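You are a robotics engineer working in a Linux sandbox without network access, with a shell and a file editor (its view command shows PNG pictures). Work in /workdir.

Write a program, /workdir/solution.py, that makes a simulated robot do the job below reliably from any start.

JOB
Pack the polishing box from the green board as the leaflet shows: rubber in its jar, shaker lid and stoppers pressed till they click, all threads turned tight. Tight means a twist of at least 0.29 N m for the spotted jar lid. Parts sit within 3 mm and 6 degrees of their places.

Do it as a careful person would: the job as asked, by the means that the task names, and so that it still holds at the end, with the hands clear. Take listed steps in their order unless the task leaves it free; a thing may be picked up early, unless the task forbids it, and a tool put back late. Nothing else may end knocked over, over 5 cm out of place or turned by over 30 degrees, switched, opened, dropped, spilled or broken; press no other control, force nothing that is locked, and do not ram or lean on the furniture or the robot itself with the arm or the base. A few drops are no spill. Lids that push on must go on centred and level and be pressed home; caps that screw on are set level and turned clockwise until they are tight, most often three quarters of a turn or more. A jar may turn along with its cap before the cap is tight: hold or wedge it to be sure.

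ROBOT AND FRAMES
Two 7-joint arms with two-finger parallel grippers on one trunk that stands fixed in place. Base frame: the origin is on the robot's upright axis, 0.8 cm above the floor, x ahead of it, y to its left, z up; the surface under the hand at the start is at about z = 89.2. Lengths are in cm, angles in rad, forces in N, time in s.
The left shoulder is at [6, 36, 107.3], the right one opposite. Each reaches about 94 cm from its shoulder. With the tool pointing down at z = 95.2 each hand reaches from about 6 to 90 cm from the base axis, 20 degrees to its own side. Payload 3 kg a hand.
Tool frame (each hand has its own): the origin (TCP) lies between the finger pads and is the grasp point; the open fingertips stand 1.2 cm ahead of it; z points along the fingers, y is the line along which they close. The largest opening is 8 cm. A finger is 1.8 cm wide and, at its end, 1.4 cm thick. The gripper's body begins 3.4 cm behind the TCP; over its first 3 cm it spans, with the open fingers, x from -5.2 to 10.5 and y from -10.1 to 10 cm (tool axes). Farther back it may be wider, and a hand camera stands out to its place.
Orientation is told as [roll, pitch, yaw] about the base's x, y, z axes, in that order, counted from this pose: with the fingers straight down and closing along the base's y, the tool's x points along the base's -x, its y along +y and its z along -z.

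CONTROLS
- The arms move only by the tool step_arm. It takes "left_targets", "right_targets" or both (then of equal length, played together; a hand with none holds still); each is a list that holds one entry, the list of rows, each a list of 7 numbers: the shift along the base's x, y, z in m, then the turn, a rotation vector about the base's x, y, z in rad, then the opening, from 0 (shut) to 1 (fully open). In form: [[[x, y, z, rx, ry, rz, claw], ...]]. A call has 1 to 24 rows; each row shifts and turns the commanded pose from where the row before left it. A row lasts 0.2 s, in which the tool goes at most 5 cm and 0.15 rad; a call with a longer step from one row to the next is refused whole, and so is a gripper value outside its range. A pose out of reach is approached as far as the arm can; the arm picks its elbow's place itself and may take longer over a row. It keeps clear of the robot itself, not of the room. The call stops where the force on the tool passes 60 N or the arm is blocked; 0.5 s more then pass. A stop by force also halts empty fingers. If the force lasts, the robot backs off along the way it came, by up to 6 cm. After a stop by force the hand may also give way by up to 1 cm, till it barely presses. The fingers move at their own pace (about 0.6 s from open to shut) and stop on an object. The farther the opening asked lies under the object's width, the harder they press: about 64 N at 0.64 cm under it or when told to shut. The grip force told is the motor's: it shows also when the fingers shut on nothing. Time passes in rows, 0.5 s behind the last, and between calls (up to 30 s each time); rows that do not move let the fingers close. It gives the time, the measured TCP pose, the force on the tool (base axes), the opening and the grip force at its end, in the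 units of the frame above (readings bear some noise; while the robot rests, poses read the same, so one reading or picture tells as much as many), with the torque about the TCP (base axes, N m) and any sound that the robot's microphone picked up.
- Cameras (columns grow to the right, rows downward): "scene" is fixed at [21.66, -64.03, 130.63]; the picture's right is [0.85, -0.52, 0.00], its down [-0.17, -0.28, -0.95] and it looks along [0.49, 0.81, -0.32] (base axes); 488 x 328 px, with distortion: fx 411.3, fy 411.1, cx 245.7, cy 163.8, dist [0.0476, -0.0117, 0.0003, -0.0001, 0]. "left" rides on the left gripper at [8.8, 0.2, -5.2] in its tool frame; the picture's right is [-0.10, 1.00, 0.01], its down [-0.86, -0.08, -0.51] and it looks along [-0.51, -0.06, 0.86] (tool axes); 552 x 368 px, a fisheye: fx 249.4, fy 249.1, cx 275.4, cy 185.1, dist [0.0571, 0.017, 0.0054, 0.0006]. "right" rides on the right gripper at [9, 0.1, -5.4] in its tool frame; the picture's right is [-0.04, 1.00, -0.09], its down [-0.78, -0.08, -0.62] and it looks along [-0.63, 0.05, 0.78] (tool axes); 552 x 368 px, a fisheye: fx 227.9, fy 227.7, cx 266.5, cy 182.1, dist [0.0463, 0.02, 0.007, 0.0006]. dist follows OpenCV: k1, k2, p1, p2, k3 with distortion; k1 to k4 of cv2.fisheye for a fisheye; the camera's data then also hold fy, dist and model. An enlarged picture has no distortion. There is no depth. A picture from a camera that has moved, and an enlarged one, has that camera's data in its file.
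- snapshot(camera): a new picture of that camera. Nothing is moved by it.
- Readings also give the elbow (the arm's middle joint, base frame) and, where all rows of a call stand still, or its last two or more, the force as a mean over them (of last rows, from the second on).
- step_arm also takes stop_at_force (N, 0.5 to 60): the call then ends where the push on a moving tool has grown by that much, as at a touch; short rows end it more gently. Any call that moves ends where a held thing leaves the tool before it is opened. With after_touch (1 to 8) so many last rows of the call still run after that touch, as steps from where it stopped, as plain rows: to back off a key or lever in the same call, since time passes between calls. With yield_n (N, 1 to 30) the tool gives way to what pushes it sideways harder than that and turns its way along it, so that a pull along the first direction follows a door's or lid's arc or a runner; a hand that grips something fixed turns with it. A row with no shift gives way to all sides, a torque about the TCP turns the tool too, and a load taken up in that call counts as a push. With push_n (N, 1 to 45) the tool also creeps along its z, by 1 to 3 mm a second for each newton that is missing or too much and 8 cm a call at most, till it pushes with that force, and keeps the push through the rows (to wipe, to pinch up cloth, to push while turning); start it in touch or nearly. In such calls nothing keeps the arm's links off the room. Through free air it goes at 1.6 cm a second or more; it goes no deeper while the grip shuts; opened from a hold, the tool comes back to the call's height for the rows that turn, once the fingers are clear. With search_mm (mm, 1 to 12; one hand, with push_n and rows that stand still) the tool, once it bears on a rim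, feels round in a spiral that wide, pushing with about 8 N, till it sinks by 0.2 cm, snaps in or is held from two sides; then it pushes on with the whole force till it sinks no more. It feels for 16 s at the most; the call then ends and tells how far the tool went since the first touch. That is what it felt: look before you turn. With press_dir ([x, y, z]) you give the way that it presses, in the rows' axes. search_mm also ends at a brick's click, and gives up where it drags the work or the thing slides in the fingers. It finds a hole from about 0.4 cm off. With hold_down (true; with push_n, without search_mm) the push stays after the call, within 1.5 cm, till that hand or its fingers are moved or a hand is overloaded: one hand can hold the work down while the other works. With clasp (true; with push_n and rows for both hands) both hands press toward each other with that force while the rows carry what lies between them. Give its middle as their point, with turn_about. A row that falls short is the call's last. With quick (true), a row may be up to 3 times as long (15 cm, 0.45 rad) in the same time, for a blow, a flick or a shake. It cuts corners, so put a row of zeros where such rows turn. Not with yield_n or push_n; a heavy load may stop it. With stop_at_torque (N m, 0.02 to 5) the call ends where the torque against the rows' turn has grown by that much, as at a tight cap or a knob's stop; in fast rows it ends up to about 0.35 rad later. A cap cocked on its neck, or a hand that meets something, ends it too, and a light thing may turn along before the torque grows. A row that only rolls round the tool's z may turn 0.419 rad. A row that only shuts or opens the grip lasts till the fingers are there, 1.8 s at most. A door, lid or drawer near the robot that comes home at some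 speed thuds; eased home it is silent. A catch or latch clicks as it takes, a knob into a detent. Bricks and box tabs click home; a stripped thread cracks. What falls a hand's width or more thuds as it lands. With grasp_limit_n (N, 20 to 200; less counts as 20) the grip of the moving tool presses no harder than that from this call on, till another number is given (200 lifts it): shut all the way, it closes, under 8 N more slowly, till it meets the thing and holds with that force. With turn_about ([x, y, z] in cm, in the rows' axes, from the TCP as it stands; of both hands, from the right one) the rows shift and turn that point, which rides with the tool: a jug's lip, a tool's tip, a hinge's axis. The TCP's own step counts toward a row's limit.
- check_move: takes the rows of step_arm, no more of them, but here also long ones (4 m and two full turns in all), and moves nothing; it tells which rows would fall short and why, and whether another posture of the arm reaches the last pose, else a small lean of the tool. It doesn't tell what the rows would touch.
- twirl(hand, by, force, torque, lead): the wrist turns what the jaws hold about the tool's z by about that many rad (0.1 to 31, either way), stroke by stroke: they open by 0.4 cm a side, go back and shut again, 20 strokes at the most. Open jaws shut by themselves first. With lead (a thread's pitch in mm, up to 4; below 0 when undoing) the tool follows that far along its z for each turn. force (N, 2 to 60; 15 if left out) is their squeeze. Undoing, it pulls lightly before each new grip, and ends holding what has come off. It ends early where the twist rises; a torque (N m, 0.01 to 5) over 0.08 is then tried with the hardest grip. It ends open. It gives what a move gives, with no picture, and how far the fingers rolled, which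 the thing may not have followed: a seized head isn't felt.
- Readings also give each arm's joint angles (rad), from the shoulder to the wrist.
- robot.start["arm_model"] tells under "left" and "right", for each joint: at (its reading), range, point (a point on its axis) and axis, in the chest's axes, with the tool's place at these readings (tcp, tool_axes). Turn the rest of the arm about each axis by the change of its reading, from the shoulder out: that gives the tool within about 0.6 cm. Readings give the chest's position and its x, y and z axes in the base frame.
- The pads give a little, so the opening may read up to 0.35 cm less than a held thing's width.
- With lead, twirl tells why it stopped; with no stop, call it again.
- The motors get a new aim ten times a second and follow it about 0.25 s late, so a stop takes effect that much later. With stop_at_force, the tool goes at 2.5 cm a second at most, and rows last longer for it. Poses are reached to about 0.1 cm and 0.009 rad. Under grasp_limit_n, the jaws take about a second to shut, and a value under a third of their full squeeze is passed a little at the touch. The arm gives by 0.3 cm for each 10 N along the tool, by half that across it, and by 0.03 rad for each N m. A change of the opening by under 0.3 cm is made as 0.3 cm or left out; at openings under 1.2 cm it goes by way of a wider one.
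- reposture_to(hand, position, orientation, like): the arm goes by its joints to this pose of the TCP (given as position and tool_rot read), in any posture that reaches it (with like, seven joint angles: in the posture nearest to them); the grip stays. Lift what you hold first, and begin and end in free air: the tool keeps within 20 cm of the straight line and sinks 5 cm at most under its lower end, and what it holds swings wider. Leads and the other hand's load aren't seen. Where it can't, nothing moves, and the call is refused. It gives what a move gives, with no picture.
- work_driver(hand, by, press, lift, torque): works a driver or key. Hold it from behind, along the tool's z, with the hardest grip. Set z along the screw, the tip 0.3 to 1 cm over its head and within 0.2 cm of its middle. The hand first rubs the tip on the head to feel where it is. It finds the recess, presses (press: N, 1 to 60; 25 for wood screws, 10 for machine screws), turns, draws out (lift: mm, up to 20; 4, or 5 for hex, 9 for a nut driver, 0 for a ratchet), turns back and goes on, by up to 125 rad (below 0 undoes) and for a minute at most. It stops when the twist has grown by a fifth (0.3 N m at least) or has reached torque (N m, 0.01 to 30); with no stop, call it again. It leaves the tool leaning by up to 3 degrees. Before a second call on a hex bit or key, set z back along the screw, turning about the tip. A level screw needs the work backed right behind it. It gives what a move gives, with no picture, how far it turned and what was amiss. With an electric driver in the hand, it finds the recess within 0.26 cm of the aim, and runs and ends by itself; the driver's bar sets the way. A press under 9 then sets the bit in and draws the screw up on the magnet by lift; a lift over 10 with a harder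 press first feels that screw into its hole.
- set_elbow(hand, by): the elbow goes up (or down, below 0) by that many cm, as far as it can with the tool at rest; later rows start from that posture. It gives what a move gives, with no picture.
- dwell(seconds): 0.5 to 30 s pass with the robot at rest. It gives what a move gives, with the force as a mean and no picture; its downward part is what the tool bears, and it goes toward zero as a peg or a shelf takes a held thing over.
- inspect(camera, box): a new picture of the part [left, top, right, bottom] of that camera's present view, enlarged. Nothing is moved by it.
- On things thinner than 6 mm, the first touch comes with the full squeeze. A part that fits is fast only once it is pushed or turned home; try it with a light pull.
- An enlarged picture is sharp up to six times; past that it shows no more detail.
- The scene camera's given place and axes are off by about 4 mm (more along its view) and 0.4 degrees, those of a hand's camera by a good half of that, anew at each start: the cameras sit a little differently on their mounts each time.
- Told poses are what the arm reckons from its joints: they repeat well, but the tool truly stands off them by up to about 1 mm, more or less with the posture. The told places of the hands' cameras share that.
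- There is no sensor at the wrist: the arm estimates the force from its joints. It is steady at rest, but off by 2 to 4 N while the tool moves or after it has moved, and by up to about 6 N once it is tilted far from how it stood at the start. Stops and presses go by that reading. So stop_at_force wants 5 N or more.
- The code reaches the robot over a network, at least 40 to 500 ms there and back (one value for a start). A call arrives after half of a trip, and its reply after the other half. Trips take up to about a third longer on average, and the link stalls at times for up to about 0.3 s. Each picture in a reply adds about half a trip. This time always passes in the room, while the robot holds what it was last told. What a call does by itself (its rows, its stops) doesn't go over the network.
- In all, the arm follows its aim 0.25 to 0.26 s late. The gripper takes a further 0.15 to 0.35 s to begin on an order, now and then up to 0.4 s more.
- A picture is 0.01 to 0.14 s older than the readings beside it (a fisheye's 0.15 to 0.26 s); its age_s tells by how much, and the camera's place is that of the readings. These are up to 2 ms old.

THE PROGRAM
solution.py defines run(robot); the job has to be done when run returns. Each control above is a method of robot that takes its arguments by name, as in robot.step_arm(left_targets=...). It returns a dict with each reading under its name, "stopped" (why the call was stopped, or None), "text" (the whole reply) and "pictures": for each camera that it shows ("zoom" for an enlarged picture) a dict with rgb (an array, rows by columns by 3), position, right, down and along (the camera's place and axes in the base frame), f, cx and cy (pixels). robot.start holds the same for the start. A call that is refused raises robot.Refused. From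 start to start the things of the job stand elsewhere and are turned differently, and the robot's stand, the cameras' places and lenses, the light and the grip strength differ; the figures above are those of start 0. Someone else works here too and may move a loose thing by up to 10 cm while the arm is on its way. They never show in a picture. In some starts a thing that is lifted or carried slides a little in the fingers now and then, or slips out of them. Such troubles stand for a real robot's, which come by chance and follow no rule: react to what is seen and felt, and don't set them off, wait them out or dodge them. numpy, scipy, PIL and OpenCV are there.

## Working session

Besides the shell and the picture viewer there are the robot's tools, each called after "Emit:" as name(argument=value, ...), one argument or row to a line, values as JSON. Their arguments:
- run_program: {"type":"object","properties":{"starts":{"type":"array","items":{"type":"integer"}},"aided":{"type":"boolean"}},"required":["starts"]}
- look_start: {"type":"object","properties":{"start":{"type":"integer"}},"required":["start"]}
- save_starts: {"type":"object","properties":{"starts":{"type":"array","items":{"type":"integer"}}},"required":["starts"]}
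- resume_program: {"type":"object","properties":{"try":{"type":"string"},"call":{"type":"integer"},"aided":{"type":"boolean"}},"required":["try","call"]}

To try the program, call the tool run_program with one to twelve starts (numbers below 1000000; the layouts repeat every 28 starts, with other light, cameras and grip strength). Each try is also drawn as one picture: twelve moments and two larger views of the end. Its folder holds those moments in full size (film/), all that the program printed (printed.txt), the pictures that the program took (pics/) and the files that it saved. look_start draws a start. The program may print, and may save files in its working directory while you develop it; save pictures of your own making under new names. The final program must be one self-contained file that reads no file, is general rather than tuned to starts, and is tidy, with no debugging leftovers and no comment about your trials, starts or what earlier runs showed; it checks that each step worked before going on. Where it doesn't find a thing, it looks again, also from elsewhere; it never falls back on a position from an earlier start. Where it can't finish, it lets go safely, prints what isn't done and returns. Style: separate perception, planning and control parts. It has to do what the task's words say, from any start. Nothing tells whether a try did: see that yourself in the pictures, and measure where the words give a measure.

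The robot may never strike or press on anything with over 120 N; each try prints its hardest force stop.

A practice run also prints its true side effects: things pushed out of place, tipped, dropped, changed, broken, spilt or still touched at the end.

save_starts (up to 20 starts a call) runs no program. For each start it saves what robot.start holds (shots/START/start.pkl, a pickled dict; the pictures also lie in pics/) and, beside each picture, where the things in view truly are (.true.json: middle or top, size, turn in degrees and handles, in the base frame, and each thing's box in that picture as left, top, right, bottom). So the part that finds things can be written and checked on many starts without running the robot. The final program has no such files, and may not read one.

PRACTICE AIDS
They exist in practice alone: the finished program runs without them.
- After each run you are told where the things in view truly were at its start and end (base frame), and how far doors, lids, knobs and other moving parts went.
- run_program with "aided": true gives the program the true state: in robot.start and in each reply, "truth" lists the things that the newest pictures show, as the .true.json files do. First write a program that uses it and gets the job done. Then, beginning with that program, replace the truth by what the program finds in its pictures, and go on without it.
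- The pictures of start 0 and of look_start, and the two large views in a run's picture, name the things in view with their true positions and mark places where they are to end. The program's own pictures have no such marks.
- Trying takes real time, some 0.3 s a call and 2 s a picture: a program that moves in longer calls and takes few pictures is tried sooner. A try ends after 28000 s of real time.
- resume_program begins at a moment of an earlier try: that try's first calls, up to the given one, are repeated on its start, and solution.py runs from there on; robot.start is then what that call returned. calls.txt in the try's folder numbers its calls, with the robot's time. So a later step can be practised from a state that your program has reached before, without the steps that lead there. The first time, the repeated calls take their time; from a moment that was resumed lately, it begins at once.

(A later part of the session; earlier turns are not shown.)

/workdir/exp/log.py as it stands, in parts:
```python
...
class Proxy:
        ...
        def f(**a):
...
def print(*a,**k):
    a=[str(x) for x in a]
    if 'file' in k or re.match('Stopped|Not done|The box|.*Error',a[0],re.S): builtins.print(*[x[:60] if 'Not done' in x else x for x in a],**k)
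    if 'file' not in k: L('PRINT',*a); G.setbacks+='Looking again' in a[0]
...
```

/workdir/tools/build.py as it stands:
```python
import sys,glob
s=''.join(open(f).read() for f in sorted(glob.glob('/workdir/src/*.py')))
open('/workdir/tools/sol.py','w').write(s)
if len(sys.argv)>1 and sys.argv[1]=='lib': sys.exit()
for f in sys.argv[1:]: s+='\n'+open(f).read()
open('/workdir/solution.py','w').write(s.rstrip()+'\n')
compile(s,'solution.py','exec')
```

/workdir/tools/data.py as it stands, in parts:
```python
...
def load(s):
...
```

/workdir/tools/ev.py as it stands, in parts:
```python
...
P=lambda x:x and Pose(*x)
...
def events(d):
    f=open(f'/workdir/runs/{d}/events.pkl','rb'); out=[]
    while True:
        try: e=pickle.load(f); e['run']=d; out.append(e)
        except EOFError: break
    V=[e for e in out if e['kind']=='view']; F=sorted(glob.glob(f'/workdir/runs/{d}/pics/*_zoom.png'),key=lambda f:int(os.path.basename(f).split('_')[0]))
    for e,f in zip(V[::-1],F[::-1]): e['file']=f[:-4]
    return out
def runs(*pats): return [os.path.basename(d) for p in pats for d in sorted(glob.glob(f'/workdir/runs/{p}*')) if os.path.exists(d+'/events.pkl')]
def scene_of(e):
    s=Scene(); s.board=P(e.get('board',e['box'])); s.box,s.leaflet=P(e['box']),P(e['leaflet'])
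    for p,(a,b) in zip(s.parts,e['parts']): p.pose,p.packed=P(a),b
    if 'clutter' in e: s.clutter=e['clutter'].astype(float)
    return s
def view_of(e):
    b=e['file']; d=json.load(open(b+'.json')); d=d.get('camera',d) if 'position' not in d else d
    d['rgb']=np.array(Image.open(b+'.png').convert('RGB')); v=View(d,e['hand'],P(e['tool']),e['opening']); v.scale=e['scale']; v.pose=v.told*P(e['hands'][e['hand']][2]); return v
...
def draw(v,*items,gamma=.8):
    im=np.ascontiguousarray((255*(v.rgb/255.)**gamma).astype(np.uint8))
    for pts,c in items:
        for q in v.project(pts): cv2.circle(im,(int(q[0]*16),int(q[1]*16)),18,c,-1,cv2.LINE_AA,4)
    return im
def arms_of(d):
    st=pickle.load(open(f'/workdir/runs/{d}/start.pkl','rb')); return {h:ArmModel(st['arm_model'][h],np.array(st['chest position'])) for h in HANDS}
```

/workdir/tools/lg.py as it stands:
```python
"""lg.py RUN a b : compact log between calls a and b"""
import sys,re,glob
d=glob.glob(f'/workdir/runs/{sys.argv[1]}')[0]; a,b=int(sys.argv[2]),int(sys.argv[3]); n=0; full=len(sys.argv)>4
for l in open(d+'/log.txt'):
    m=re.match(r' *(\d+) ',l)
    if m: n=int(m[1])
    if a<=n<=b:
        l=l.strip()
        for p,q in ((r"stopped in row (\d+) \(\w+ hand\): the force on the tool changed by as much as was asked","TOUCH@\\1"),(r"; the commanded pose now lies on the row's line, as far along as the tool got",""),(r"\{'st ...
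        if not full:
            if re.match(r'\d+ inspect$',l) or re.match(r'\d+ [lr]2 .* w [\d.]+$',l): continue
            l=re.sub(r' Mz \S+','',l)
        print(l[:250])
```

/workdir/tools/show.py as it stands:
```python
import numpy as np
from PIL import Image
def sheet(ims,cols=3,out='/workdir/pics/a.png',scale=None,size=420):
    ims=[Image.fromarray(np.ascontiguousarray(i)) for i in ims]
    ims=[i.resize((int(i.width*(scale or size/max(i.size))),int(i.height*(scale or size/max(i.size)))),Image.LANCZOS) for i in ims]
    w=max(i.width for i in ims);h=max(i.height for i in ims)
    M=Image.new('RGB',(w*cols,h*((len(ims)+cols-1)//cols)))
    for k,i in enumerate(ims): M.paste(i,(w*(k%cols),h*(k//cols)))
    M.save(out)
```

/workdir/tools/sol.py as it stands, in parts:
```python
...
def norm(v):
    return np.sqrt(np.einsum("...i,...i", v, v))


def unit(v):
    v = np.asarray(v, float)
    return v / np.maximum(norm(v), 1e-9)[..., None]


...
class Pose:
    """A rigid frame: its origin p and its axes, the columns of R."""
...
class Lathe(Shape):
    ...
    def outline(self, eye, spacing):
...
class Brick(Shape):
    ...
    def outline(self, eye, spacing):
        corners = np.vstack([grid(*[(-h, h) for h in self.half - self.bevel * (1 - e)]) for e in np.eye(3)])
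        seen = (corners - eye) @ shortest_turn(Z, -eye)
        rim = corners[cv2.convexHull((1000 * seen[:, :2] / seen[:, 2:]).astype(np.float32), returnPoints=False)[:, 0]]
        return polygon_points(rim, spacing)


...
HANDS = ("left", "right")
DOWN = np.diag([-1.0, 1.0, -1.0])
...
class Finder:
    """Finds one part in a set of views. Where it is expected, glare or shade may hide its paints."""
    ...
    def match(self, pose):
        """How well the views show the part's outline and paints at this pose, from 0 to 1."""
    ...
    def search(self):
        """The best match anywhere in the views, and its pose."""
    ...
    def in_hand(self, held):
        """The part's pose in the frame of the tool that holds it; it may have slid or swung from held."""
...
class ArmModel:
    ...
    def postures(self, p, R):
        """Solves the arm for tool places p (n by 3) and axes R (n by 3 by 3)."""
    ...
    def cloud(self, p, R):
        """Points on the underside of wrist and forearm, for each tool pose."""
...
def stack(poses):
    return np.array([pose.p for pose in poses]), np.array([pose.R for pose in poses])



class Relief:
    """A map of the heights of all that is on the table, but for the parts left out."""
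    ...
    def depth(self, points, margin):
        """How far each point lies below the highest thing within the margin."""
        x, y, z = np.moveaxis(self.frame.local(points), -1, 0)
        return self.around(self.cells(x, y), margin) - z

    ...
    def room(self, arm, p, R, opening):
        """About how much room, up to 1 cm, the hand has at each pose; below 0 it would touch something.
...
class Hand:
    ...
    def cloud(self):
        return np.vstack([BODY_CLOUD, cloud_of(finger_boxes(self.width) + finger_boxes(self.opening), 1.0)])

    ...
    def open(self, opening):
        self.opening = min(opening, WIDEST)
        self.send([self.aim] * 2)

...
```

```bash
cd /workdir && cat tools/ev.py; cat exp/inh2.py; sed -n 1,132p src/30_view.py
```

```text
import sys,pickle,glob,json,os
sys.path.insert(0,'/workdir/tools')
from sol import *
from show import sheet
from PIL import Image
cv2.setNumThreads(1); np.set_printoptions(precision=2,suppress=True,linewidth=200)
P=lambda x:x and Pose(*x)
ALLSTEPS=sum(STEPS,[])
def events(d):
    f=open(f'/workdir/runs/{d}/events.pkl','rb'); out=[]
    while True:
        try: e=pickle.load(f); e['run']=d; out.append(e)
        except EOFError: break
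    V=[e for e in out if e['kind']=='view']; F=sorted(glob.glob(f'/workdir/runs/{d}/pics/*_zoom.png'),key=lambda f:int(os.path.basename(f).split('_')[0]))
    for e,f in zip(V[::-1],F[::-1]): e['file']=f[:-4]
    return out
def runs(*pats): return [os.path.basename(d) for p in pats for d in sorted(glob.glob(f'/workdir/runs/{p}*')) if os.path.exists(d+'/events.pkl')]
def scene_of(e):
    s=Scene(); s.board=P(e.get('board',e['box'])); s.box,s.leaflet=P(e['box']),P(e['leaflet'])
    for p,(a,b) in zip(s.parts,e['parts']): p.pose,p.packed=P(a),b
    if 'clutter' in e: s.clutter=e['clutter'].astype(float)
    return s
def view_of(e):
    b=e['file']; d=json.load(open(b+'.json')); d=d.get('camera',d) if 'position' not in d else d
    d['rgb']=np.array(Image.open(b+'.png').convert('RGB')); v=View(d,e['hand'],P(e['tool']),e['opening']); v.scale=e['scale']; v.pose=v.told*P(e['hands'][e['hand']][2]); return v
def true_of(e,part,near=None):
    T=[t for n,t in e['truth'].items() if n.rstrip('012')==part.kind.name]
    return min(T,key=lambda t:norm((near if near is not None else part.pose.p)-t['centre']))
def draw(v,*items,gamma=.8):
    im=np.ascontiguousarray((255*(v.rgb/255.)**gamma).astype(np.uint8))
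    for pts,c in items:
        for q in v.project(pts): cv2.circle(im,(int(q[0]*16),int(q[1]*16)),18,c,-1,cv2.LINE_AA,4)
    return im
def arms_of(d):
    st=pickle.load(open(f'/workdir/runs/{d}/start.pkl','rb')); return {h:ArmModel(st['arm_model'][h],np.array(st['chest position'])) for h in HANDS}
from ev import *
from collections import defaultdict
R=defaultdict(list)
for d in runs(*sys.argv[1:]):
    E=[e for e in events(d) if e['kind']=='view']; first=None
    for e in E:
        if 'take' in e['stack']: first=True; continue
        if 'regard' not in e['stack'] or not first: continue
        first=False
        s=scene_of(e); p=s.parts[e['part']]; v=view_of(e); held=P(e['held']); pose=v.tool*held; t=true_of(e,p,pose.p)
        f=Finder(s,p,[v],True); c=np.array(t['centre'])
        fr=np.c_[unit(np.cross(v.tool.R[:,1],-Z)),v.tool.R[:,1],Z]
        a=f.fit(pose,(.15,.05,.15,.004,.004,.004),v.tool.R); b=f.fit(pose,(.003,.003,.2,.001,.001,.001))
        R[p.kind.name].append(np.r_[(pose.p-c)@fr,(a.p-c)@fr,(b.p-c)@fr])
        if norm(pose.p-c)>.3 or abs(np.degrees(angle_between(pose.axis,Z))-t.get('tilt',0))%90>3 and abs(np.degrees(angle_between(pose.axis,Z))-t.get('tilt',0))%90<87: print(d,e['n'],p.kind.name,R[p.kind.name][-1],round(np.degrees(angle_between(pose.axis,Z))),t.get('tilt',0))
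for k in R: r=np.array(R[k]); print(k,len(r),'\n  med',np.median(r,0),'\n  mad',1.5*np.median(abs(r-np.median(r,0)),0))

# ======================================================================================
# Perception
# ======================================================================================

CHANNELS = np.array([[0.4, 0.4, 0.2], [1.2, -1.2, 0], [0, 1.2, -1.2]], np.float32)


class View:
    """A picture with its camera, and the pose and opening of the hand that carries it."""

    def __init__(self, picture, hand=None, tool=None, opening=0.0, distance=42.0):
        self.rgb = np.ascontiguousarray(picture["rgb"])
        self.told = Pose(picture["position"], np.c_[picture["right"], picture["down"], picture["along"]])
        self.pose = self.told
        self.focal = np.array([picture["f"], picture.get("fy", picture["f"])])
        self.centre = np.array([picture["cx"], picture["cy"]])
        self.size = np.array(self.rgb.shape[1::-1])
        self.model, self.dist = picture.get("model"), picture.get("dist")
        self.hand, self.tool, self.opening, self.scale = hand, tool, opening, picture["f"] / distance
        self.smooth = cv2.GaussianBlur(self.rgb.astype(np.float32), (0, 0), 0.7) @ CHANNELS.T
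        self.maps = {}

    def project(self, points, pose=None):
        q = (pose or self.pose).local(points)
        if self.model == "fisheye":
            r = np.maximum(norm(q[..., :2]), 1e-9)
            angle = np.minimum(np.arctan2(r, q[..., 2]), 1.5)
            scale = angle * np.polyval([*self.dist[::-1], 1], angle ** 2) / r
        else:
            scale = 1 / np.maximum(q[..., 2], 0.1)
            if self.model:
                r2 = np.minimum((norm(q[..., :2]) * scale) ** 2, 2)
                scale = scale * (1 + self.dist[0] * r2 + self.dist[1] * r2 ** 2)
        return q[..., :2] * scale[..., None] * self.focal + self.centre

    def cast(self, pixels, heights):
        """The points at these heights that the pixels of an enlarged picture show."""
        rays = np.c_[(pixels - self.centre) / self.focal, np.ones(len(pixels))] @ self.pose.R.T
        return self.pose.p + rays * ((heights - self.pose.p[2]) / rays[:, 2])[:, None]

    def scale_at(self, point):
        """Pixels per cm at this point."""
        return self.focal[0] / max(self.pose.local(point)[2], 1.0)

    def frames(self, points):
        pixels = self.project(points)
        return ((pixels > 3) & (pixels < self.size - 4)).all(-1)

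    def stencil(self, points, width):
        """A mask of the pixels within about width cm of the points."""
        mask = np.zeros(self.rgb.shape[:2], np.uint8)
        columns, rows = np.round(self.project(points[self.frames(points)])).astype(int).T
        mask[rows, columns] = 1
        return cv2.dilate(mask, disc(width * self.scale + 0.5))

    def shows(self, points):
        """Which points lie inside the picture and are not behind the camera's own hand."""
        seen = self.frames(points)
        if self.tool is not None:
            low, high = np.array(finger_boxes(self.opening) + [PALM]).transpose(1, 0, 2)
            seen &= ~crosses_box(self.tool.local(points)[..., None, :], self.tool.local(self.pose.p),
                                 low - 0.12, high + 0.12).any(-1)
        return seen

    def snap(self, points, tangents, reach):
        """Looks across each edge point for the nearest clear edge within reach pixels.

        Gives the pixels found, the edges' normals in the picture and weights from 0 to 1.
        """
        pixels = self.project(points)
        along = unit(self.project(points + 0.01 * tangents) - pixels)
        across = along[:, ::-1] * [1, -1]
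        offsets = np.arange(-np.ceil(reach) - 2, np.ceil(reach) + 2.1, 0.5)
        spots = (pixels[:, None, None] + offsets[:, None, None] * across[:, None, None]
                 + np.arange(-3, 3.1, 1.5)[:, None] * along[:, None, None])
        profile = sample(self.smooth, spots).mean(2)
        contrast = norm(profile[:, 4:] - profile[:, :-4]) / (profile[..., 0].mean(1)[:, None] + 12)
        left, middle, right, offsets = contrast[:, :-2], contrast[:, 1:-1], contrast[:, 2:], offsets[3:-3]
        clear = middle ** 2 / (middle ** 2 + 0.07 ** 2) * ((middle >= left) & (middle > right))
        best = (clear * middle ** 0.2 * np.exp(-(offsets / reach) ** 2)).argmax(1)
        left, middle, right, clear = (a[np.arange(len(best)), best] for a in (left, middle, right, clear))
        fine = np.clip(0.25 * (left - right) / np.minimum(left - 2 * middle + right, -1e-6), -0.25, 0.25)
        return pixels + (offsets[best] + fine)[:, None] * across, across, clear


def sample(image, pixels):
    """The image's values at these pixels, interpolated."""
    count = pixels.size // 2
    padded = np.zeros((count // 256 + 1, 256, 2), np.float32)
    padded.reshape(-1, 2)[:count] = pixels.reshape(-1, 2)
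    values = cv2.remap(image, padded, None, cv2.INTER_LINEAR, borderMode=cv2.BORDER_REPLICATE)
    return values.reshape(-1, *image.shape[2:])[:count].reshape(*pixels.shape[:-1], *image.shape[2:])


def edge_map(view, slack):
    """For eight directions, how clear an edge runs within slack pixels of each pixel."""
    slack = int(np.clip(round(slack), 1, 16))
    if ("edges", slack) not in view.maps:
        image = cv2.GaussianBlur(view.smooth, (0, 0), 0.5 + 0.1 * slack)
        light = cv2.blur(image[..., 0], (9, 9)) + 12
        dx, dy = (cv2.Sobel(image, -1, *order, scale=0.25 + 0.012 * slack) for order in ((1, 0), (0, 1)))
        xx, yy, xy = (np.sum(a * b, -1) / light ** 2 for a, b in ((dx, dx), (dy, dy), (dx, dy)))
        layers = []
        for angle in np.arange(8) * np.pi / 4:
            aligned = np.maximum((xx - yy) * np.float32(np.cos(angle)) + 2 * xy * np.float32(np.sin(angle)), 0)
            layer = aligned ** 3 / ((xx + yy) ** 2 + 1e-12) / (xx + yy + 0.07 ** 2)
            layers.append(cv2.GaussianBlur(cv2.dilate((255 * layer).astype(np.uint8), disc(slack - 1)), (0, 0), 0.5 * slack))
        view.maps["edges", slack] = np.stack(layers)
    return view.maps["edges", slack]


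def edge_votes(view, points, tangents, shifts, slack):
    """How well the edges show in the view for each shift of them, allowing slack cm."""
    layers = edge_map(view, slack * view.scale_at(points.mean(0)))
    along = view.project(points + 0.01 * tangents) - view.project(points)
    layer = np.round(heading_of(along) * 8 / np.pi + 4).astype(int) % 8
    pixels = np.round(view.project(points + shifts[:, None])).astype(int)
    inside = ((pixels >= 0) & (pixels < view.size)).all(-1)
    pixels = pixels * inside[..., None]
    return np.where(inside, layers[layer, pixels[..., 1], pixels[..., 0]], 70).mean(1) / 255


def edge_equations(view, points, tangents, reach):
    """For each edge point: how the picture's edge moves with the point, the misfit in pixels,
    and a weight that fades for faint and for distant edges."""
    found, across, clear = view.snap(points, tangents, reach)
    pixels = view.project(points)
    slopes = np.stack([np.sum((view.project(points + 0.01 * e) - pixels) * across, -1) / 0.01 for e in np.eye(3)], -1)
    misfit = np.sum((found - pixels) * across, -1)
    return slopes, misfit, clear / (1 + (2 * misfit / reach) ** 2) ** 2
```

```bash
cd /workdir && cat > exp/inh3.py <<'E'
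from ev import *
ims=[]
for a in sys.argv[1:]:
    d,n=a.split(':'); e=[e for e in events(d) if e['kind']=='view' and e['n']>=int(n)][0]
    s=scene_of(e); p=s.parts[e['part']]; v=view_of(e); held=P(e['held']); f=Finder(s,p,[v],True); new=f.in_hand(held)
    print(e['n'],[(round(f.match(v.tool*h),2),round(f.outline(v,v.tool*h)[2],2)) for h in (held,new)])
    ims+=[draw(v),draw(v,(f.outline(v,v.tool*held)[0],(0,255,0)),(f.outline(v,v.tool*new)[0],(255,0,0)))]
sheet(ims,cols=2)
E
./py tools/build.py lib; ./py exp/inh3.py 020_start25:324
```

```text
324 [(np.float64(0.21), np.float64(0.22)), (np.float64(1.13), np.float64(0.86))]
```

View /workdir/pics/a.png

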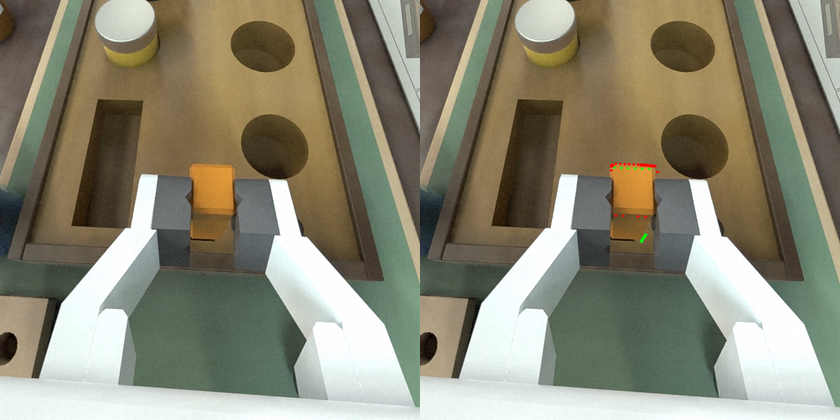

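```bash
cd /workdir && ./py tools/sm.py 020 | cut -c1-900; grep -h "< regard" runs/020_start*/log.txt | awk '{print}' | python3 -c "
import sys,re
for l in sys.stdin:
    m=re.search(r'regard (.*?): .* tilt (\d+) err \[(.*?)\] true tilt (\S+) match (\S+)',l)
    e=[float(x) for x in m[3].split(',')]; d=abs(int(m[2])-float(m[4]))%90; d=min(d,90-d)
    if (d>4 or max(map(abs,e))>.4) and 'stick' not in m[1]: print(m[1],m[2],m[4],e,m[5])
"
```

```text
== 020_start2
. | 68 rubber l[0,0] !rubber is not where it was. | . | . | . | 213 lid l[-15,-15] SLIP !left arm stopped on its way. | 236 lid l[0,0]s | 269 oil r[7,8] rest | 297 stick l[7,8,45,-45] rest | . | . | . | . | . | . | . | 480 stopper l[-23,68] F-0.33 F-0.33 F-0.32 F-0.32 !stopper did not go into its place. | . | 572 brush l[-7,-8] !The box is packed. | END 594 1260.0 cpu 88.51456380
== 020_start20
 doubt stopper;. | . | . | . | . | 222 stick r[9,0,45,-45] rest !shellac stick has shifted. | 229 spirit r[8,8] rest | 261 polish l[8,8] rest | . | . | . | . | . | . | . | 446 stopper r[45,-23,23,-68] rest | . | 506 brush l[7,8] !The box is packed. | END 525 952.6 cpu 89.786280374
== 020_start22
 | END 51 84.9 cpu 9.936028325
== 020_start23
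 doubt polish bottle; doubt shaker;69 jar l[8,8] SLIP !left arm stopped on its way. | 91 jar l[8,8]s | . | . | . | . | 281 polish r[7,8] rest | 309 spirit r[7,8] rest | 338 oil l[0,0] rest | . | 394 block r[-23,68,60,-30] rest !right arm stopped on its way. | 430 block r[-30,60] SLIP !right arm stopped on its way. | 453 block r[-30,60]? | . | . | . | . | . | . | 627 brush l[7,8] !The box is packed. | END 647 1270.8 cpu 106.6564142
== 020_start24
 doubt polish bottle; doubt shellac stick;. | . | . | . | 211 lid l[7,8]s F-0.28 F-0.31 F-0.34 F-0.34 !shaker lid has turned in fingers. | 308 lid r[52,-38] !shaker lid is not where it was. | 371 lid r[45,-45] !shaker lid was missed. | 443 lid r[52,-38] !shaker lid was missed. !Stopped: shaker lid was not found. !Not done: shaker lid, shellac stick, cork block, polis | END 615 1067.6 cpu 230.2628153
== 020_start25
 doubt polish bottle; doubt shellac stick; doubt rubber;. | . | . | . | . | 261 polish r[7,8] rest | 293 stick r[-23,68] !shellac stick is not where it was. | 312 stick r[-23,68]s F2.71s F-0.73s F-1.28s F-1.75 F-0.12 F-0.25 F-0.26 F-0.26 !shellac stick did not go into its place. !Stopped: shellac stick was not found. !Not done: shellac stick, cork block, polish bottle, sp | END 496 949.7 cpu 112.55643612
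== 020_start27
 doubt polish bottle; doubt shaker;. | . | . | . | . | 242 spirit r[0,0] rest | 273 block r[7,8] rest | 300 stopper l[0,0] rest | . | 355 block l[0,0]? | . | . | . | . | . | . | 524 brush l[8,8] !The box is packed. | END 550 946.4 cpu 93.391258745
== 020_start4
 doubt brush; doubt rubber; doubt stopper;. | 101 rubber l[-10,0,45,-45] rest !rubber has shifted. | 107 rubber l[9,-8,45,-45] rest !rubber has shifted. | 112 rubber l[10,0,45,-45] rest !rubber has shifted. | 117 rubber l[10,-8,45,-45] rest !rubber has shifted. | 122 rubber l[10,-8,45,-45] rest | . | . | . | . | 332 oil r[7,8] rest | 360 stick r[0,0,38,-52] rest | 386 stick r[37,-52]s | . | . | . | 475 spirit r[31,30,45,-45] rest | . | . | 549 stopper r[0,0,38,-52] rest | 574 stopper r[38,-52]s | 611 stopper l[45,-23,23,-68] rest | 643 stopper r[23,-68]s?? | . | 713 brush r[-7,-7] !The box is packed. | END 737 1323.3 cpu 136.9980422
shaker 5 0 [0.01, 0.12, 0.02] 0.96
shaker 0 6 [-0.03, 0.04, 0.09] 0.91
rubber 0 5 [0.22, 0.05, 0.19] 0.67
rubber 0 5 [0.26, 0.04, 0.22] 0.57
stopper 107 112 [0.03, 0.0, 0.02] 0.81
stopper 112 117 [0.03, 0.06, 0.04] 0.82
```

```bash
cd /workdir && ./py tools/lg.py 020_start23 394 470 | cut -c1-230 | head -90
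```

```text
< shows_down True [0.72,0.36]
< confirm shellac stick: [59.74,-8.75,96.61] tilt 0 err [-0.06,0.15,0.01] tt 180
> advance =========== [shellac stick] call 394 t 766 cpu 73
> advance =========== [cork block] call 394 t 766 cpu 73
> run cork block: [47.99,-29.56,92.13] tilt 90 err [-0.01,0.14,0.03] tt 90 right leans [-23,68,60,-30] w 4.4 at [-2.13,-0.62,0] cost 7.5 to [47.31,-31.14,94.11] rest
396 r14 [49.36,-31.1,107.85] [0.01,-0.4,2.28] F [4,-2,-1] w 6.36
398 r9 [49.37,-31.13,95.76] [0.01,-0.4,2.28] F [3,-1,-1] w 6.36
401 r15 [49.31,-31.32,92.76] [0,-0.39,2.28] F [2,-2,0] w 6.36 sf
402 r3 [49.31,-31.3,92.76] [0,-0.39,2.28] F [2,-2,0] w 4.39 {grasp_limit_n: 45}
< take cork block: [47.97,-29.7,92.14] tilt 90 err [0.07,0,0.04] tt 90
403 r6 [49.3,-31.31,95.77] [0,-0.39,2.28] F [4,0,-1] w 4.39   cork block@[47.9,-29.7,95.1] y130 t90
404 r24 [47.62,-30.58,98.56] [0.01,1.18,1.06] F [3,-1,0] w 4.39   cork block@[47.3,-31.2,96.4] y88 t90
405 r3 [47.62,-30.58,98.57] [0.01,1.18,1.06] F [3,-1,0] w 4.39
< regard cork block: [47.23,-31.1,96.41] tilt 90 err [-0.07,0.1,0.01] tt 90 match 1.20
< sighted_place [0,0,0]
407 r4 [47.08,-30.55,98.85] [-0.01,1.16,1.04] F [4,-1,1] w 4.39  the right forearm leant on something,up to 67 N|hardest press of base,trunk or arm so far: 66 N|stops so far: 1|the arm was blocked (forearm on something outside)
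> set_aside
408 r24 [57.41,-23.94,96.32] [0,-0.39,2.62] F [2,-2,-1] w 4.39  hardest press of base,trunk or arm so far: 66 N|stops so far: 1 cork block@[55.6,-22.9,95.6] y150 t90
409 r1 [57.4,-23.94,96.32] [0,-0.39,2.62] F [2,-2,-1] w 4.39  hardest press of base,trunk or arm so far: 66 N|stops so far: 1
< regard cork block: [55.5,-22.91,95.67] tilt 90 err [-0.1,-0.01,0.07] tt 90 match 0.76
< sighted_place [0,0,0]
411 r4 [57.54,-23.99,94.9] [0,-0.4,2.62] F [4,-2,-2] w 4.39  hardest press of base,trunk or arm so far: 66 N|stops so far: 1 cork block@[55.7,-22.9,94.2] y150 t90
< regard cork block: [55.63,-22.96,94.27] tilt 90 err [-0.07,-0.06,-0.03] tt 90 match 0.76
< sighted_place [0,0,0]
> lower [57.52,-23.97,93.95]
413 r13 [57.53,-24.02,93.96] [0,-0.4,2.62] F [2,-2,0] w 4.39 sf hardest press of base,trunk or arm so far: 66 N|stops so far: 1|TOUCH@9 cork block@[55.7,-23,93.3] y150 t90
< lower True left 0.01
414 r2 [57.53,-24.02,93.96] [0,-0.4,2.61] F [2,-3,0] w 6.39  hardest press of base,trunk or arm so far: 66 N|stops so far: 1
415 r3 [57.47,-23.97,95.96] [0,-0.4,2.61] F [4,-3,-1] w 6.39  hardest press of base,trunk or arm so far: 66 N|stops so far: 1
416 r6 [57.52,-23.99,107.77] [0,-0.4,2.62] F [3,-2,-1] w 6.39  hardest press of base,trunk or arm so far: 66 N|stops so far: 1
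! run the right arm stopped on its way
PRINT Looking again: the right arm stopped on its way.
418 r24 [53.82,-1.77,121] [-0.22,-0.12,1.06] F [2,-2,0] w 0  hardest press of base,trunk or arm so far: 66 N|stops so far: 1
419 r2 [53.82,-1.79,121.01] [-0.22,-0.12,1.06] F [2,-2,0] w 0  hardest press of base,trunk or arm so far: 66 N|stops so far: 1
< follow_box [61.95,1.19,92.01] true [62,1.2,94.5] board [62.15,1.14,92.01] true [62.1,1.1,92.7]
> locate cork block: [55.66,-23,93.31] tilt 90 err [-0.04,0,0.01] tt 90
423 r10 [60.01,-15.32,114.26] [0,0.5,1.05] F [2,-2,-1] w 0  hardest press of base,trunk or arm so far: 66 N|stops so far: 1
426 r9 [53.73,-24.42,115.82] [0,0,0.7] F [2,-1,-1] w 0  hardest press of base,trunk or arm so far: 66 N|stops so far: 1
429 r8 [53.31,-12.62,113.47] [-0.47,0.17,0.31] F [3,-1,2] w 0  hardest press of base,trunk or arm so far: 66 N|stops so far: 1
< locate cork block: [55.71,-22.96,93.29] tilt 90 err [0.01,0.04,-0.01] tt 90
> advance =========== [cork block] call 430 t 834 cpu 80
> run cork block: [55.71,-22.96,93.29] tilt 90 err [0.01,0.04,-0.01] tt 90 right leans [-30,60] w 6.6 at [0,0.6,2.12] cost 5.8 to [55.89,-4.69,96.61] SEAT
432 r11 [54.61,-24.68,107.84] [0,-0.53,1.04] F [2,-2,-2] w 7.99  hardest press of base,trunk or arm so far: 66 N|stops so far: 1
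434 r8 [54.56,-24.63,97.06] [-0.01,-0.53,1.04] F [4,-1,-1] w 7.99  hardest press of base,trunk or arm so far: 66 N|stops so far: 1
436 r2 [54.64,-24.7,97.06] [0,-0.52,1.04] F [3,-3,-2] w 7.99  hardest press of base,trunk or arm so far: 66 N|stops so far: 1
437 r15 [54.54,-24.74,93.84] [0,-0.52,1.04] F [2,-2,-2] w 7.99 sf hardest press of base,trunk or arm so far: 66 N|stops so far: 1
438 r3 [54.54,-24.76,93.84] [0,-0.52,1.04] F [2,-2,-2] w 6.49 {grasp_limit_n: 45} hardest press of base,trunk or arm so far: 66 N|stops so far: 1
< take cork block: [55.66,-22.91,93.31] tilt 90 err [0.06,-0.01,0.01] tt 90
439 r6 [54.51,-24.76,97.05] [0,-0.52,1.04] F [3,-2,-2] w 6.49  hardest press of base,trunk or arm so far: 66 N|stops so far: 1 cork block@[55.6,-22.9,96.5] y149 t90
440 r23 [54.74,-20.38,99.08] [-0.4,-0.34,1.51] F [4,-1,-2] w 0  hardest press of base,trunk or arm so far: 66 N|stops so far: 1|the held thing left the tool
! run the right arm stopped on its way
PRINT Looking again: the right arm stopped on its way.
442 r20 [53.88,-1.92,120.94] [-0.22,-0.12,1.06] F [2,-2,-1] w 0  hardest press of base,trunk or arm so far: 66 N|stops so far: 1
< follow_box [61.92,1.18,92.01] true [62,1.2,94.5] board [62.11,1.12,92.01] true [62.1,1.1,92.7]
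> locate cork block: [55.41,-18.47,98.29] tilt 82 err [-0.89,2.83,4.99] tt 90
446 r9 [59.76,-10.83,114.22] [0,0.5,1.05] F [4,-3,1] w 0  hardest press of base,trunk or arm so far: 66 N|stops so far: 1
449 r9 [53.53,-19.97,115.82] [0,0,0.7] F [4,-2,-1] w 0  hardest press of base,trunk or arm so far: 66 N|stops so far: 1
452 r8 [53.06,-8.24,113.42] [-0.47,0.16,0.31] F [2,-2,2] w 0  hardest press of base,trunk or arm so far: 66 N|stops so far: 1
< locate cork block: [56.33,-21.26,93.31] tilt 90 err [0.03,0.04,0.01] tt 90
> advance =========== [cork block] call 453 t 873 cpu 86
> run cork block: [56.33,-21.26,93.31] tilt 90 err [0.03,0.04,0.01] tt 90 right leans [-30,60] w 6.6 at [0,0.6,2.12] cost 7.1 to [55.87,-4.69,96.61] SEAT
455 r11 [55.44,-23.19,107.87] [0,-0.53,1.16] F [4,-3,-1] w 7.99  hardest press of base,trunk or arm so far: 66 N|stops so far: 1
457 r8 [55.43,-23.14,96.97] [0,-0.53,1.16] F [3,-3,-1] w 7.99  hardest press of base,trunk or arm so far: 66 N|stops so far: 1
459 r14 [55.4,-23.29,94.04] [0,-0.53,1.16] F [3,-4,-2] w 7.99 sf hardest press of base,trunk or arm so far: 66 N|stops so far: 1
460 r3 [55.43,-23.25,93.99] [0,-0.52,1.16] F [1,-4,-1] w 6.49 {grasp_limit_n: 45} hardest press of base,trunk or arm so far: 66 N|stops so far: 1
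< take cork block: [56.3,-21.25,93.34] tilt 90 err [0,-0.05,0.04] tt 90
461 r6 [55.43,-23.22,96.01] [0,-0.53,1.16] F [4,-2,-4] w 6.49  hardest press of base,trunk or arm so far: 66 N|stops so far: 1 cork block@[56.3,-21.1,95.3] y156 t90
462 r23 [55.19,-4.39,103.44] [0,1.05,2.88] F [4,-3,-1] w 6.49  hardest press of base,trunk or arm so far: 66 N|stops so far: 1 cork block@[55.9,-4.6,101.2] y-105 t0
< regard cork block: [55.87,-4.57,101.16] tilt 0 err [-0.03,0.03,-0.04] tt 0 match 0.93
< sighted_place [0.07,0.08,0]
464 r4 [55.27,-4.46,102.01] [-0.01,1.04,2.9] F [3,-2,-2] w 6.49  hardest press of base,trunk or arm so far: 66 N|stops so far: 1 cork block@[55.9,-4.6,99.8] y-104 t0
465 r2 [55.27,-4.45,101.98] [0,1.05,2.88] F [3,-1,-2] w 6.49  hardest press of base,trunk or arm so far: 66 N|stops so far: 1
< regard cork block: [55.95,-4.63,99.69] tilt 0 err [-0.05,-0.03,-0.01] tt 0 match 0.97
< sighted_place [0.04,0.04,0]
> lower [55.23,-4.48,98.9]
467 r24 [55.22,-4.43,98.83] [0,1.05,2.89] F [2,-1,0] w 6.49 sf hardest press of base,trunk or arm so far: 66 N|stops so far: 1|TOUCH@20 cork block@[55.9,-4.6,96.6] y-105 t0
< lower True left -0.07
468 r2 [55.22,-4.43,98.83] [0,1.05,2.89] F [2,-1,0] w 7.21  hardest press of base,trunk or arm so far: 66 N|stops so far: 1
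469 r3 [55.22,-4.46,100.82] [0,1.05,2.89] F [2,-3,-2] w 7.21  hardest press of base,trunk or arm so far: 66 N|stops so far: 1
470 r4 [55.25,-4.51,108.74] [0,1.05,2.89] F [2,-2,-2] w 7.21  hardest press of base,trunk or arm so far: 66 N|stops so far: 1
< run cork block: [55.87,-4.69,96.61] tilt 0 err [-0.03,-0.09,0.01] tt 0
```

```bash
cd /workdir && ./py tools/lg.py 020_start24 211 250 | cut -c1-230 | head -50; ./py tools/lg.py 020_start2 480 505 | cut -c1-230 | head -40
```

```text
< shows_down True [0.95,0.24]
< confirm shaker: [61.8,2.23,95.61] tilt 0 err [0,0.03,0.01] tt 0
> advance =========== [shaker] call 211 t 366 cpu 52
> advance =========== [shaker lid] call 211 t 366 cpu 52
> run shaker lid: [67.51,27.22,91.34] tilt 0 err [-0.29,0.02,0.04] tt 0 left leans [7,8] w 3.7 at [0.05,0,1.05] cost 1.8 to [61.8,2.23,97.81] SEAT
213 l15 [67.54,27.21,106.46] [0,0.13,-0.69] F [-1,0,2] w 6.69
215 l9 [67.59,27.18,94.24] [0,0.13,-0.69] F [0,1,0] w 6.69
218 l12 [67.74,27.15,92.44] [0,0.13,-0.69] F [-1,1,1] w 6.69 sf
219 l3 [67.74,27.15,92.44] [0,0.13,-0.69] F [0,1,1] w 3.58 {grasp_limit_n: 45}  shaker lid@[67.7,27.1,91.4] y138 t0
< take shaker lid: [67.73,27.19,91.35] tilt 0 err [0.03,0.09,-0.05] tt 0
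220 l10 [67.72,27.17,99.06] [0,0.13,-0.69] F [-1,0,0] w 3.58   shaker lid@[67.7,27.2,98] y138 t0
221 l15 [61.84,2.23,101.85] [0,0.14,-1.21] F [-1,1,0] w 3.58   shaker lid@[61.8,2.2,100.8] y108 t0
< regard shaker lid: [61.84,2.12,100.75] tilt 2 err [0.04,-0.08,-0.05] tt 0 match 1.01
< sighted_place [-0.05,0.01,0]
223 l4 [61.74,2.24,100.41] [0,0.17,-1.21] F [-2,1,1] w 3.58   shaker lid@[61.7,2.3,99.4] y108 t2
< regard shaker lid: [61.74,2.25,99.25] tilt 0 err [0.04,-0.15,-0.05] tt 2 match 1.01
< sighted_place [-0.05,0.02,0]
> lower [61.76,2.33,98.92]
227 l17 [61.79,2.29,99.28] [0,0.16,-1.21] F [0,1,1] w 3.58 sf TOUCH@9 shaker lid@[61.8,2.3,98.3] y108 t2
228 l4 [61.77,2.21,98.64] [0.01,0.15,-1.21] F [0,-1,2] w 3.58 {push_n: 12,search_mm: 3} went: [-0.01,-0.08,-0.07]|heard: snap|it sank and bears again,or is held from two sides
< lower False left -0.28
229 l7 [61.78,2.24,100.81] [0.01,0.16,-1.21] F [0,1,-2] w 3.58   shaker@[61.7,2.3,97.8] y-94 t1 shaker lid@[61.8,2.2,99.8] y108 t1
< regard shaker lid: [61.77,2.16,99.69] tilt 1 err [-0.03,-0.04,-0.11] tt 1 match 0.91
< sighted_place [-0.02,0.01,0]
231 l2 [61.81,2.34,100.55] [0,0.17,-1.21] F [-2,0,4] w 3.58   shaker@[61.8,2.4,97.5] y-94 t2 shaker lid@[61.8,2.4,99.5] y108 t2
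< regard shaker lid: [61.79,2.26,99.42] tilt 0 err [-0.01,-0.14,-0.08] tt 2 match 0.91
< sighted_place [-0.01,0.01,0]
> lower [61.81,2.32,98.94]
233 l18 [61.84,2.25,98.63] [0,0.16,-1.21] F [-1,0,2] w 3.58 sf TOUCH@17 shaker@[61.8,2.3,95.6] y-94 t1 shaker lid@[61.8,2.3,97.6] y108 t1
< lower False left -0.31
234 l7 [61.75,2.39,100.78] [0,0.17,-1.21] F [-2,0,-2] w 3.58   shaker@[61.7,2.4,97.8] y-94 t1 shaker lid@[61.7,2.4,99.8] y108 t1
< regard shaker lid: [61.73,2.31,99.65] tilt 0 err [0.03,-0.09,-0.15] tt 1 match 0.87
< sighted_place [-0.02,0.01,0]
236 l2 [61.85,2.27,100.47] [0,0.17,-1.21] F [-1,0,0] w 3.58   shaker@[61.8,2.3,97.4] y-94 t1 shaker lid@[61.8,2.3,99.4] y108 t1
< regard shaker lid: [61.78,2.23,99.35] tilt 0 err [-0.02,-0.07,-0.05] tt 1 match 0.87
< sighted_place [0,-0.03,0]
> lower [61.82,2.29,98.95]
240 l18 [61.79,2.29,98.61] [0.01,0.15,-1.21] F [-1,0,1] w 3.58 sf TOUCH@17 shaker@[61.8,2.3,95.6] y-94 t0 shaker lid@[61.8,2.3,97.6] y108 t0
< lower False left -0.34
241 l7 [61.77,2.32,100.88] [0,0.16,-1.22] F [-2,0,-1] w 3.58   shaker@[61.7,2.3,97.8] y-94 t1 shaker lid@[61.8,2.3,99.9] y108 t1
< regard shaker lid: [61.75,2.24,99.75] tilt 0 err [-0.05,-0.06,-0.15] tt 1 match 0.84
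< sighted_place [0.01,0,0]
243 l2 [61.79,2.3,100.47] [0,0.16,-1.22] F [0,-2,0] w 3.58   shaker@[61.7,2.3,97.4] y-94 t1 shaker lid@[61.8,2.3,99.4] y108 t1
< regard shaker lid: [61.77,2.22,99.34] tilt 0 err [-0.03,-0.08,-0.06] tt 1 match 0.83
< sighted_place [-0.03,0,0]
> lower [61.79,2.32,98.95]
245 l18 [61.85,2.29,98.61] [0,0.16,-1.22] F [0,0,1] w 3.58 sf TOUCH@17 shaker@[61.8,2.3,95.6] y-94 t1 shaker lid@[61.8,2.3,97.6] y108 t1
< lower False left -0.34
246 l7 [61.82,2.3,100.93] [0,0.16,-1.22] F [-1,0,-2] w 3.58   shaker@[61.8,2.3,97.9] y-94 t1 shaker lid@[61.8,2.3,99.9] y108 t1
> set_aside
480 l5 [67.99,-0.32,104.48] [-0.01,0,-1.4] F [0,2,0] w 0   stopper2@[68.1,-0.4,101.8] y-151 t0
< press None stopper: [68.02,-0.36,101.96] tilt 0 err [-0.08,0.04,0.16] tt 0
> advance =========== [stopper of the oil bottle] call 480 t 1022 cpu 76
> run stopper: [45.02,-14.14,90.5] tilt 90 err [0.02,0.06,0] tt 92 left leans [-23,68] w 2.1 at [0.72,0,1.33] cost 3.7 to [66.82,-6.95,101.96] SEAT
482 l15 [43.76,-13.88,106.53] [0.01,-0.39,-0.17] F [2,-1,2] w 5.09
484 l9 [43.74,-13.91,93.92] [0.01,-0.39,-0.17] F [3,-1,1] w 5.09
487 l14 [43.71,-13.93,91.34] [0,-0.4,-0.2] F [2,-1,1] w 5.09 sf
488 l3 [43.71,-13.95,91.27] [0,-0.4,-0.2] F [2,-2,1] w 1.92 {grasp_limit_n: 45}
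< take stopper: [45.02,-14.21,90.53] tilt 90 err [0.02,-0.01,0.03] tt 92
489 l6 [43.71,-13.91,93.78] [0,-0.4,-0.2] F [3,-1,1] w 1.92   stopper1@[45,-14.2,93] y-99 t92
490 l24 [66.37,-7.53,106.45] [0.01,1.17,-2.26] F [2,-1,-1] w 1.92   stopper1@[66.9,-7,105.1] y112 t2
491 l1 [66.36,-7.53,106.46] [0.02,1.17,-2.26] F [2,-1,-1] w 1.92
< regard stopper: [66.89,-6.92,104.9] tilt 0 err [-0.01,0.08,-0.2] tt 2 match 1.01
< sighted_place [-0.01,-0.02,0]
493 l4 [66.34,-7.58,105.27] [-0.01,1.17,-2.29] F [2,-1,0] w 1.92   stopper1@[66.8,-7,103.9] y112 t2
< regard stopper: [66.85,-6.96,103.67] tilt 0 err [0.05,0.04,-0.23] tt 2 match 1.02
< sighted_place [0,-0.08,0]
> lower [66.3,-7.65,103.56]
496 l19 [66.32,-7.62,103.23] [-0.01,1.17,-2.29] F [2,-1,2] w 1.92 sf TOUCH@18 stopper1@[66.8,-7.1,101.9] y112 t2
< lower False left -0.33
497 l8 [66.31,-7.66,105.73] [0,1.18,-2.28] F [2,-2,1] w 1.92   stopper1@[66.8,-7.1,104.4] y112 t2
< regard stopper: [66.83,-7.04,104.13] tilt 0 err [0.03,0.06,-0.27] tt 2 match 1.03
< sighted_place [0,-0.13,0]
499 l2 [66.26,-7.71,105.27] [-0.01,1.17,-2.29] F [3,-2,0] w 1.92   stopper1@[66.7,-7.1,103.9] y112 t2
< regard stopper: [66.77,-7.09,103.67] tilt 0 err [0.07,0.01,-0.23] tt 2 match 0.92
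< sighted_place [0,-0.05,0]
> lower [66.3,-7.61,103.56]
503 l19 [66.31,-7.56,103.23] [0,1.18,-2.28] F [1,-2,2] w 1.92 sf TOUCH@18 stopper1@[66.8,-7,101.9] y112 t2
< lower False left -0.33
504 l8 [66.28,-7.57,105.74] [0,1.17,-2.28] F [1,-2,1] w 1.92   stopper1@[66.8,-7,104.4] y112 t2
< regard stopper: [66.8,-6.95,104.14] tilt 0 err [0,0.05,-0.26] tt 2 match 1.03
< sighted_place [-0.02,-0.06,0]
```

```bash
cd /workdir && ls runs/020_start23 runs/020_start23/film; grep -l "leant on" runs/*/log.txt; sed -n 404,409p runs/020_start23/calls.txt | cut -c1-300; cat > exp/fa.py <<'E'
from ev import *
d='020_start23'; E=events(d); e=[e for e in E if e['kind']=='advance' and e['n']==394][-1]; s=scene_of(e); arm=arms_of(d)['right']
for p,r in (([47.62,-30.58,98.57],[0.01,1.18,1.06]),([47.08,-30.55,98.85],[-0.01,1.16,1.04]),([47.62,-30.58,96.2],[0.01,1.18,1.06])):
    T=Pose(p,Rotation.from_euler('xyz',r).as_matrix()@DOWN); po=arm.postures(*stack([T])); c=arm.cloud(*stack([T]))[0]
    rel=Relief(s,s.parts[4]); print(po, 'lowest',c[c[:,2].argmin()], rel.depth(c,1.0).max(), rel.room(arm,*stack([T]),5.0))
print(s.board.p, {k:v for k,v in e['readings'].items() if 'right_j' in k or 'right_e' in k})
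print([(n,t['centre'],t.get('size')) for n,t in e['truth'].items() if norm(np.array(t['centre'])[:2]-[55,-20])<35])
E
./py exp/fa.py
```

```text
runs/020_start23:
calls.txt
events.pkl
film
film.png
log.txt
pics
printed.txt
solution.py
start.pkl

runs/020_start23/film:
00_0s.png
01_39s.png
02_77s.png
03_155s.png
04_224s.png
05_314s.png
06_439s.png
07_606s.png
08_791s.png
09_977s.png
10_1144s.png
11_1271s.png
runs/020_start23/log.txt
404 791.4 s step_arm
405 792.8 s step_arm
406 793.1 s inspect
407 795.9 s step_arm
408 802.1 s step_arm
409 803.1 s step_arm
Postures(wrist=array([[ 52.4 , -14.75, 113.81]]), forearm=array([[ 0.65,  0.3 , -0.7 ]]), hinge=array([[-0.69,  0.61, -0.38]]), spare=array([20.49]), cost=array([0.11])) lowest [ 58.54 -11.58 103.  ] -5.11519240918734 [0.97]
Postures(wrist=array([[ 51.68, -14.98, 114.41]]), forearm=array([[ 0.65,  0.3 , -0.7 ]]), hinge=array([[-0.69,  0.62, -0.38]]), spare=array([21.15]), cost=array([0.11])) lowest [ 57.87 -11.69 103.71] -5.831573133941415 [0.97]
Postures(wrist=array([[ 52.55, -14.87, 111.52]]), forearm=array([[ 0.62,  0.28, -0.73]]), hinge=array([[-0.7 ,  0.61, -0.36]]), spare=array([20.64]), cost=array([0.11])) lowest [ 58.54 -11.58 100.63] -2.745192409187352 [0.5]
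[61.84  1.26 92.01] {'right_joint angles': [-2.457, -0.84, 2.36, 0.906, 0.874, 2.292, -2.677], 'right_elbow': [30.88, -23.19, 124.11]}
[('polish bottle', [35.6, -28.2, 95.7], [4.6, 4.6, 9.8]), ('spirit bottle', [43.9, 7.9, 95.7], [4.0, 4.0, 9.8]), ('jar', [59.9, 9.2, 97.6], [5.8, 5.8, 6.8]), ('rubber', [59.9, 9.5, 97.3], [3.6, 3.9, 5.5]), ('shaker', [57.8, 2.5, 96.8], [3.5, 3.5, 4.4]), ('shellac stick', [59.8, -8.9, 96.6], [1.3, 1.3, 6.0]), ('cork block', [48.0, -29.7, 92.1], [6.6, 2.6, 4.4]), ('stopper0', [46.5, -8.1, 93.1], [2.1, 2.1, 2.2]), ('stopper1', [42.7, -23.7, 93.1], [2.1, 2.1, 2.2]), ('stopper2', [63.8, -30.5, 91.9], [2.1, 2.1, 2.2]), ('spotted jar lid', [59.9, 9.2, 100.6], [5.6, 5.6, 1.4]), ('shaker lid', [57.8, 2.5, 98.8], [3.7, 3.7, 1.1]), ('fitted polishing box', [61.9, 1.2, 94.5], [24.2, 16.6, 5.0]), ('baize work board', [62.1, 1.1, 92.7], [58.0, 26.0, 3.8])]
```

View /workdir/runs/020_start23/film/08_791s.png

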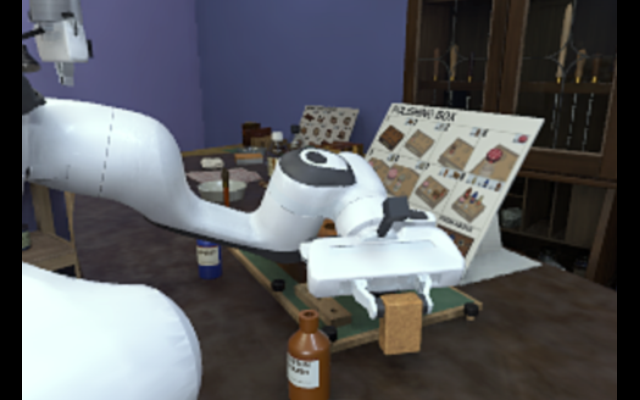

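```bash
cd /workdir && cat > exp/fa2.py <<'E'
from ev import *
st=pickle.load(open('runs/020_start23/start.pkl','rb'))
for h in HANDS: print(h,{k:np.round(v,2).tolist() for k,v in st['arm_model'][h].items()})
for d in runs('019','020'):
    A=arms_of(d); o=[]
    for e in events(d):
        if e['kind']!='advance': continue
        for h in HANDS:
            r=e['readings']; q=np.array(r[h+'_joint angles']); T=Pose(r[h+'_position'],Rotation.from_euler('xyz',r[h+'_tool_rot']).as_matrix()@DOWN); a=A[h]
            w=a.postures(*stack([T])).wrist[0]-a.shoulder; el=np.array(r[h+'_elbow'])-a.shoulder; u=unit(w); el-=u*(el@u); up=unit(Z-u*u[2]); sw=np.degrees(np.arctan2(el@np.cross(up,u),el@up))
            x=f'{h[0]}{q[0]:.1f}/{q[1]:.1f}/{sw:.0f}'
            if (abs(q[0])>1.7 or abs(sw)>25) and not any(x in y for y in o[-2:]): o.append(f"{e['n']}:"+x)
    print(d,*o)
E
./py exp/fa2.py
```

```text
Traceback (most recent call last):
  File "/workdir/exp/fa2.py", line 3, in <module>
    for h in HANDS: print(h,{k:np.round(v,2).tolist() for k,v in st['arm_model'][h].items()})
                               ~~~~~~~~^^^^^
numpy._core._exceptions._UFuncOutputCastingError: Cannot cast ufunc 'multiply' output from dtype('float64') to dtype('bool') with casting rule 'same_kind'
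```

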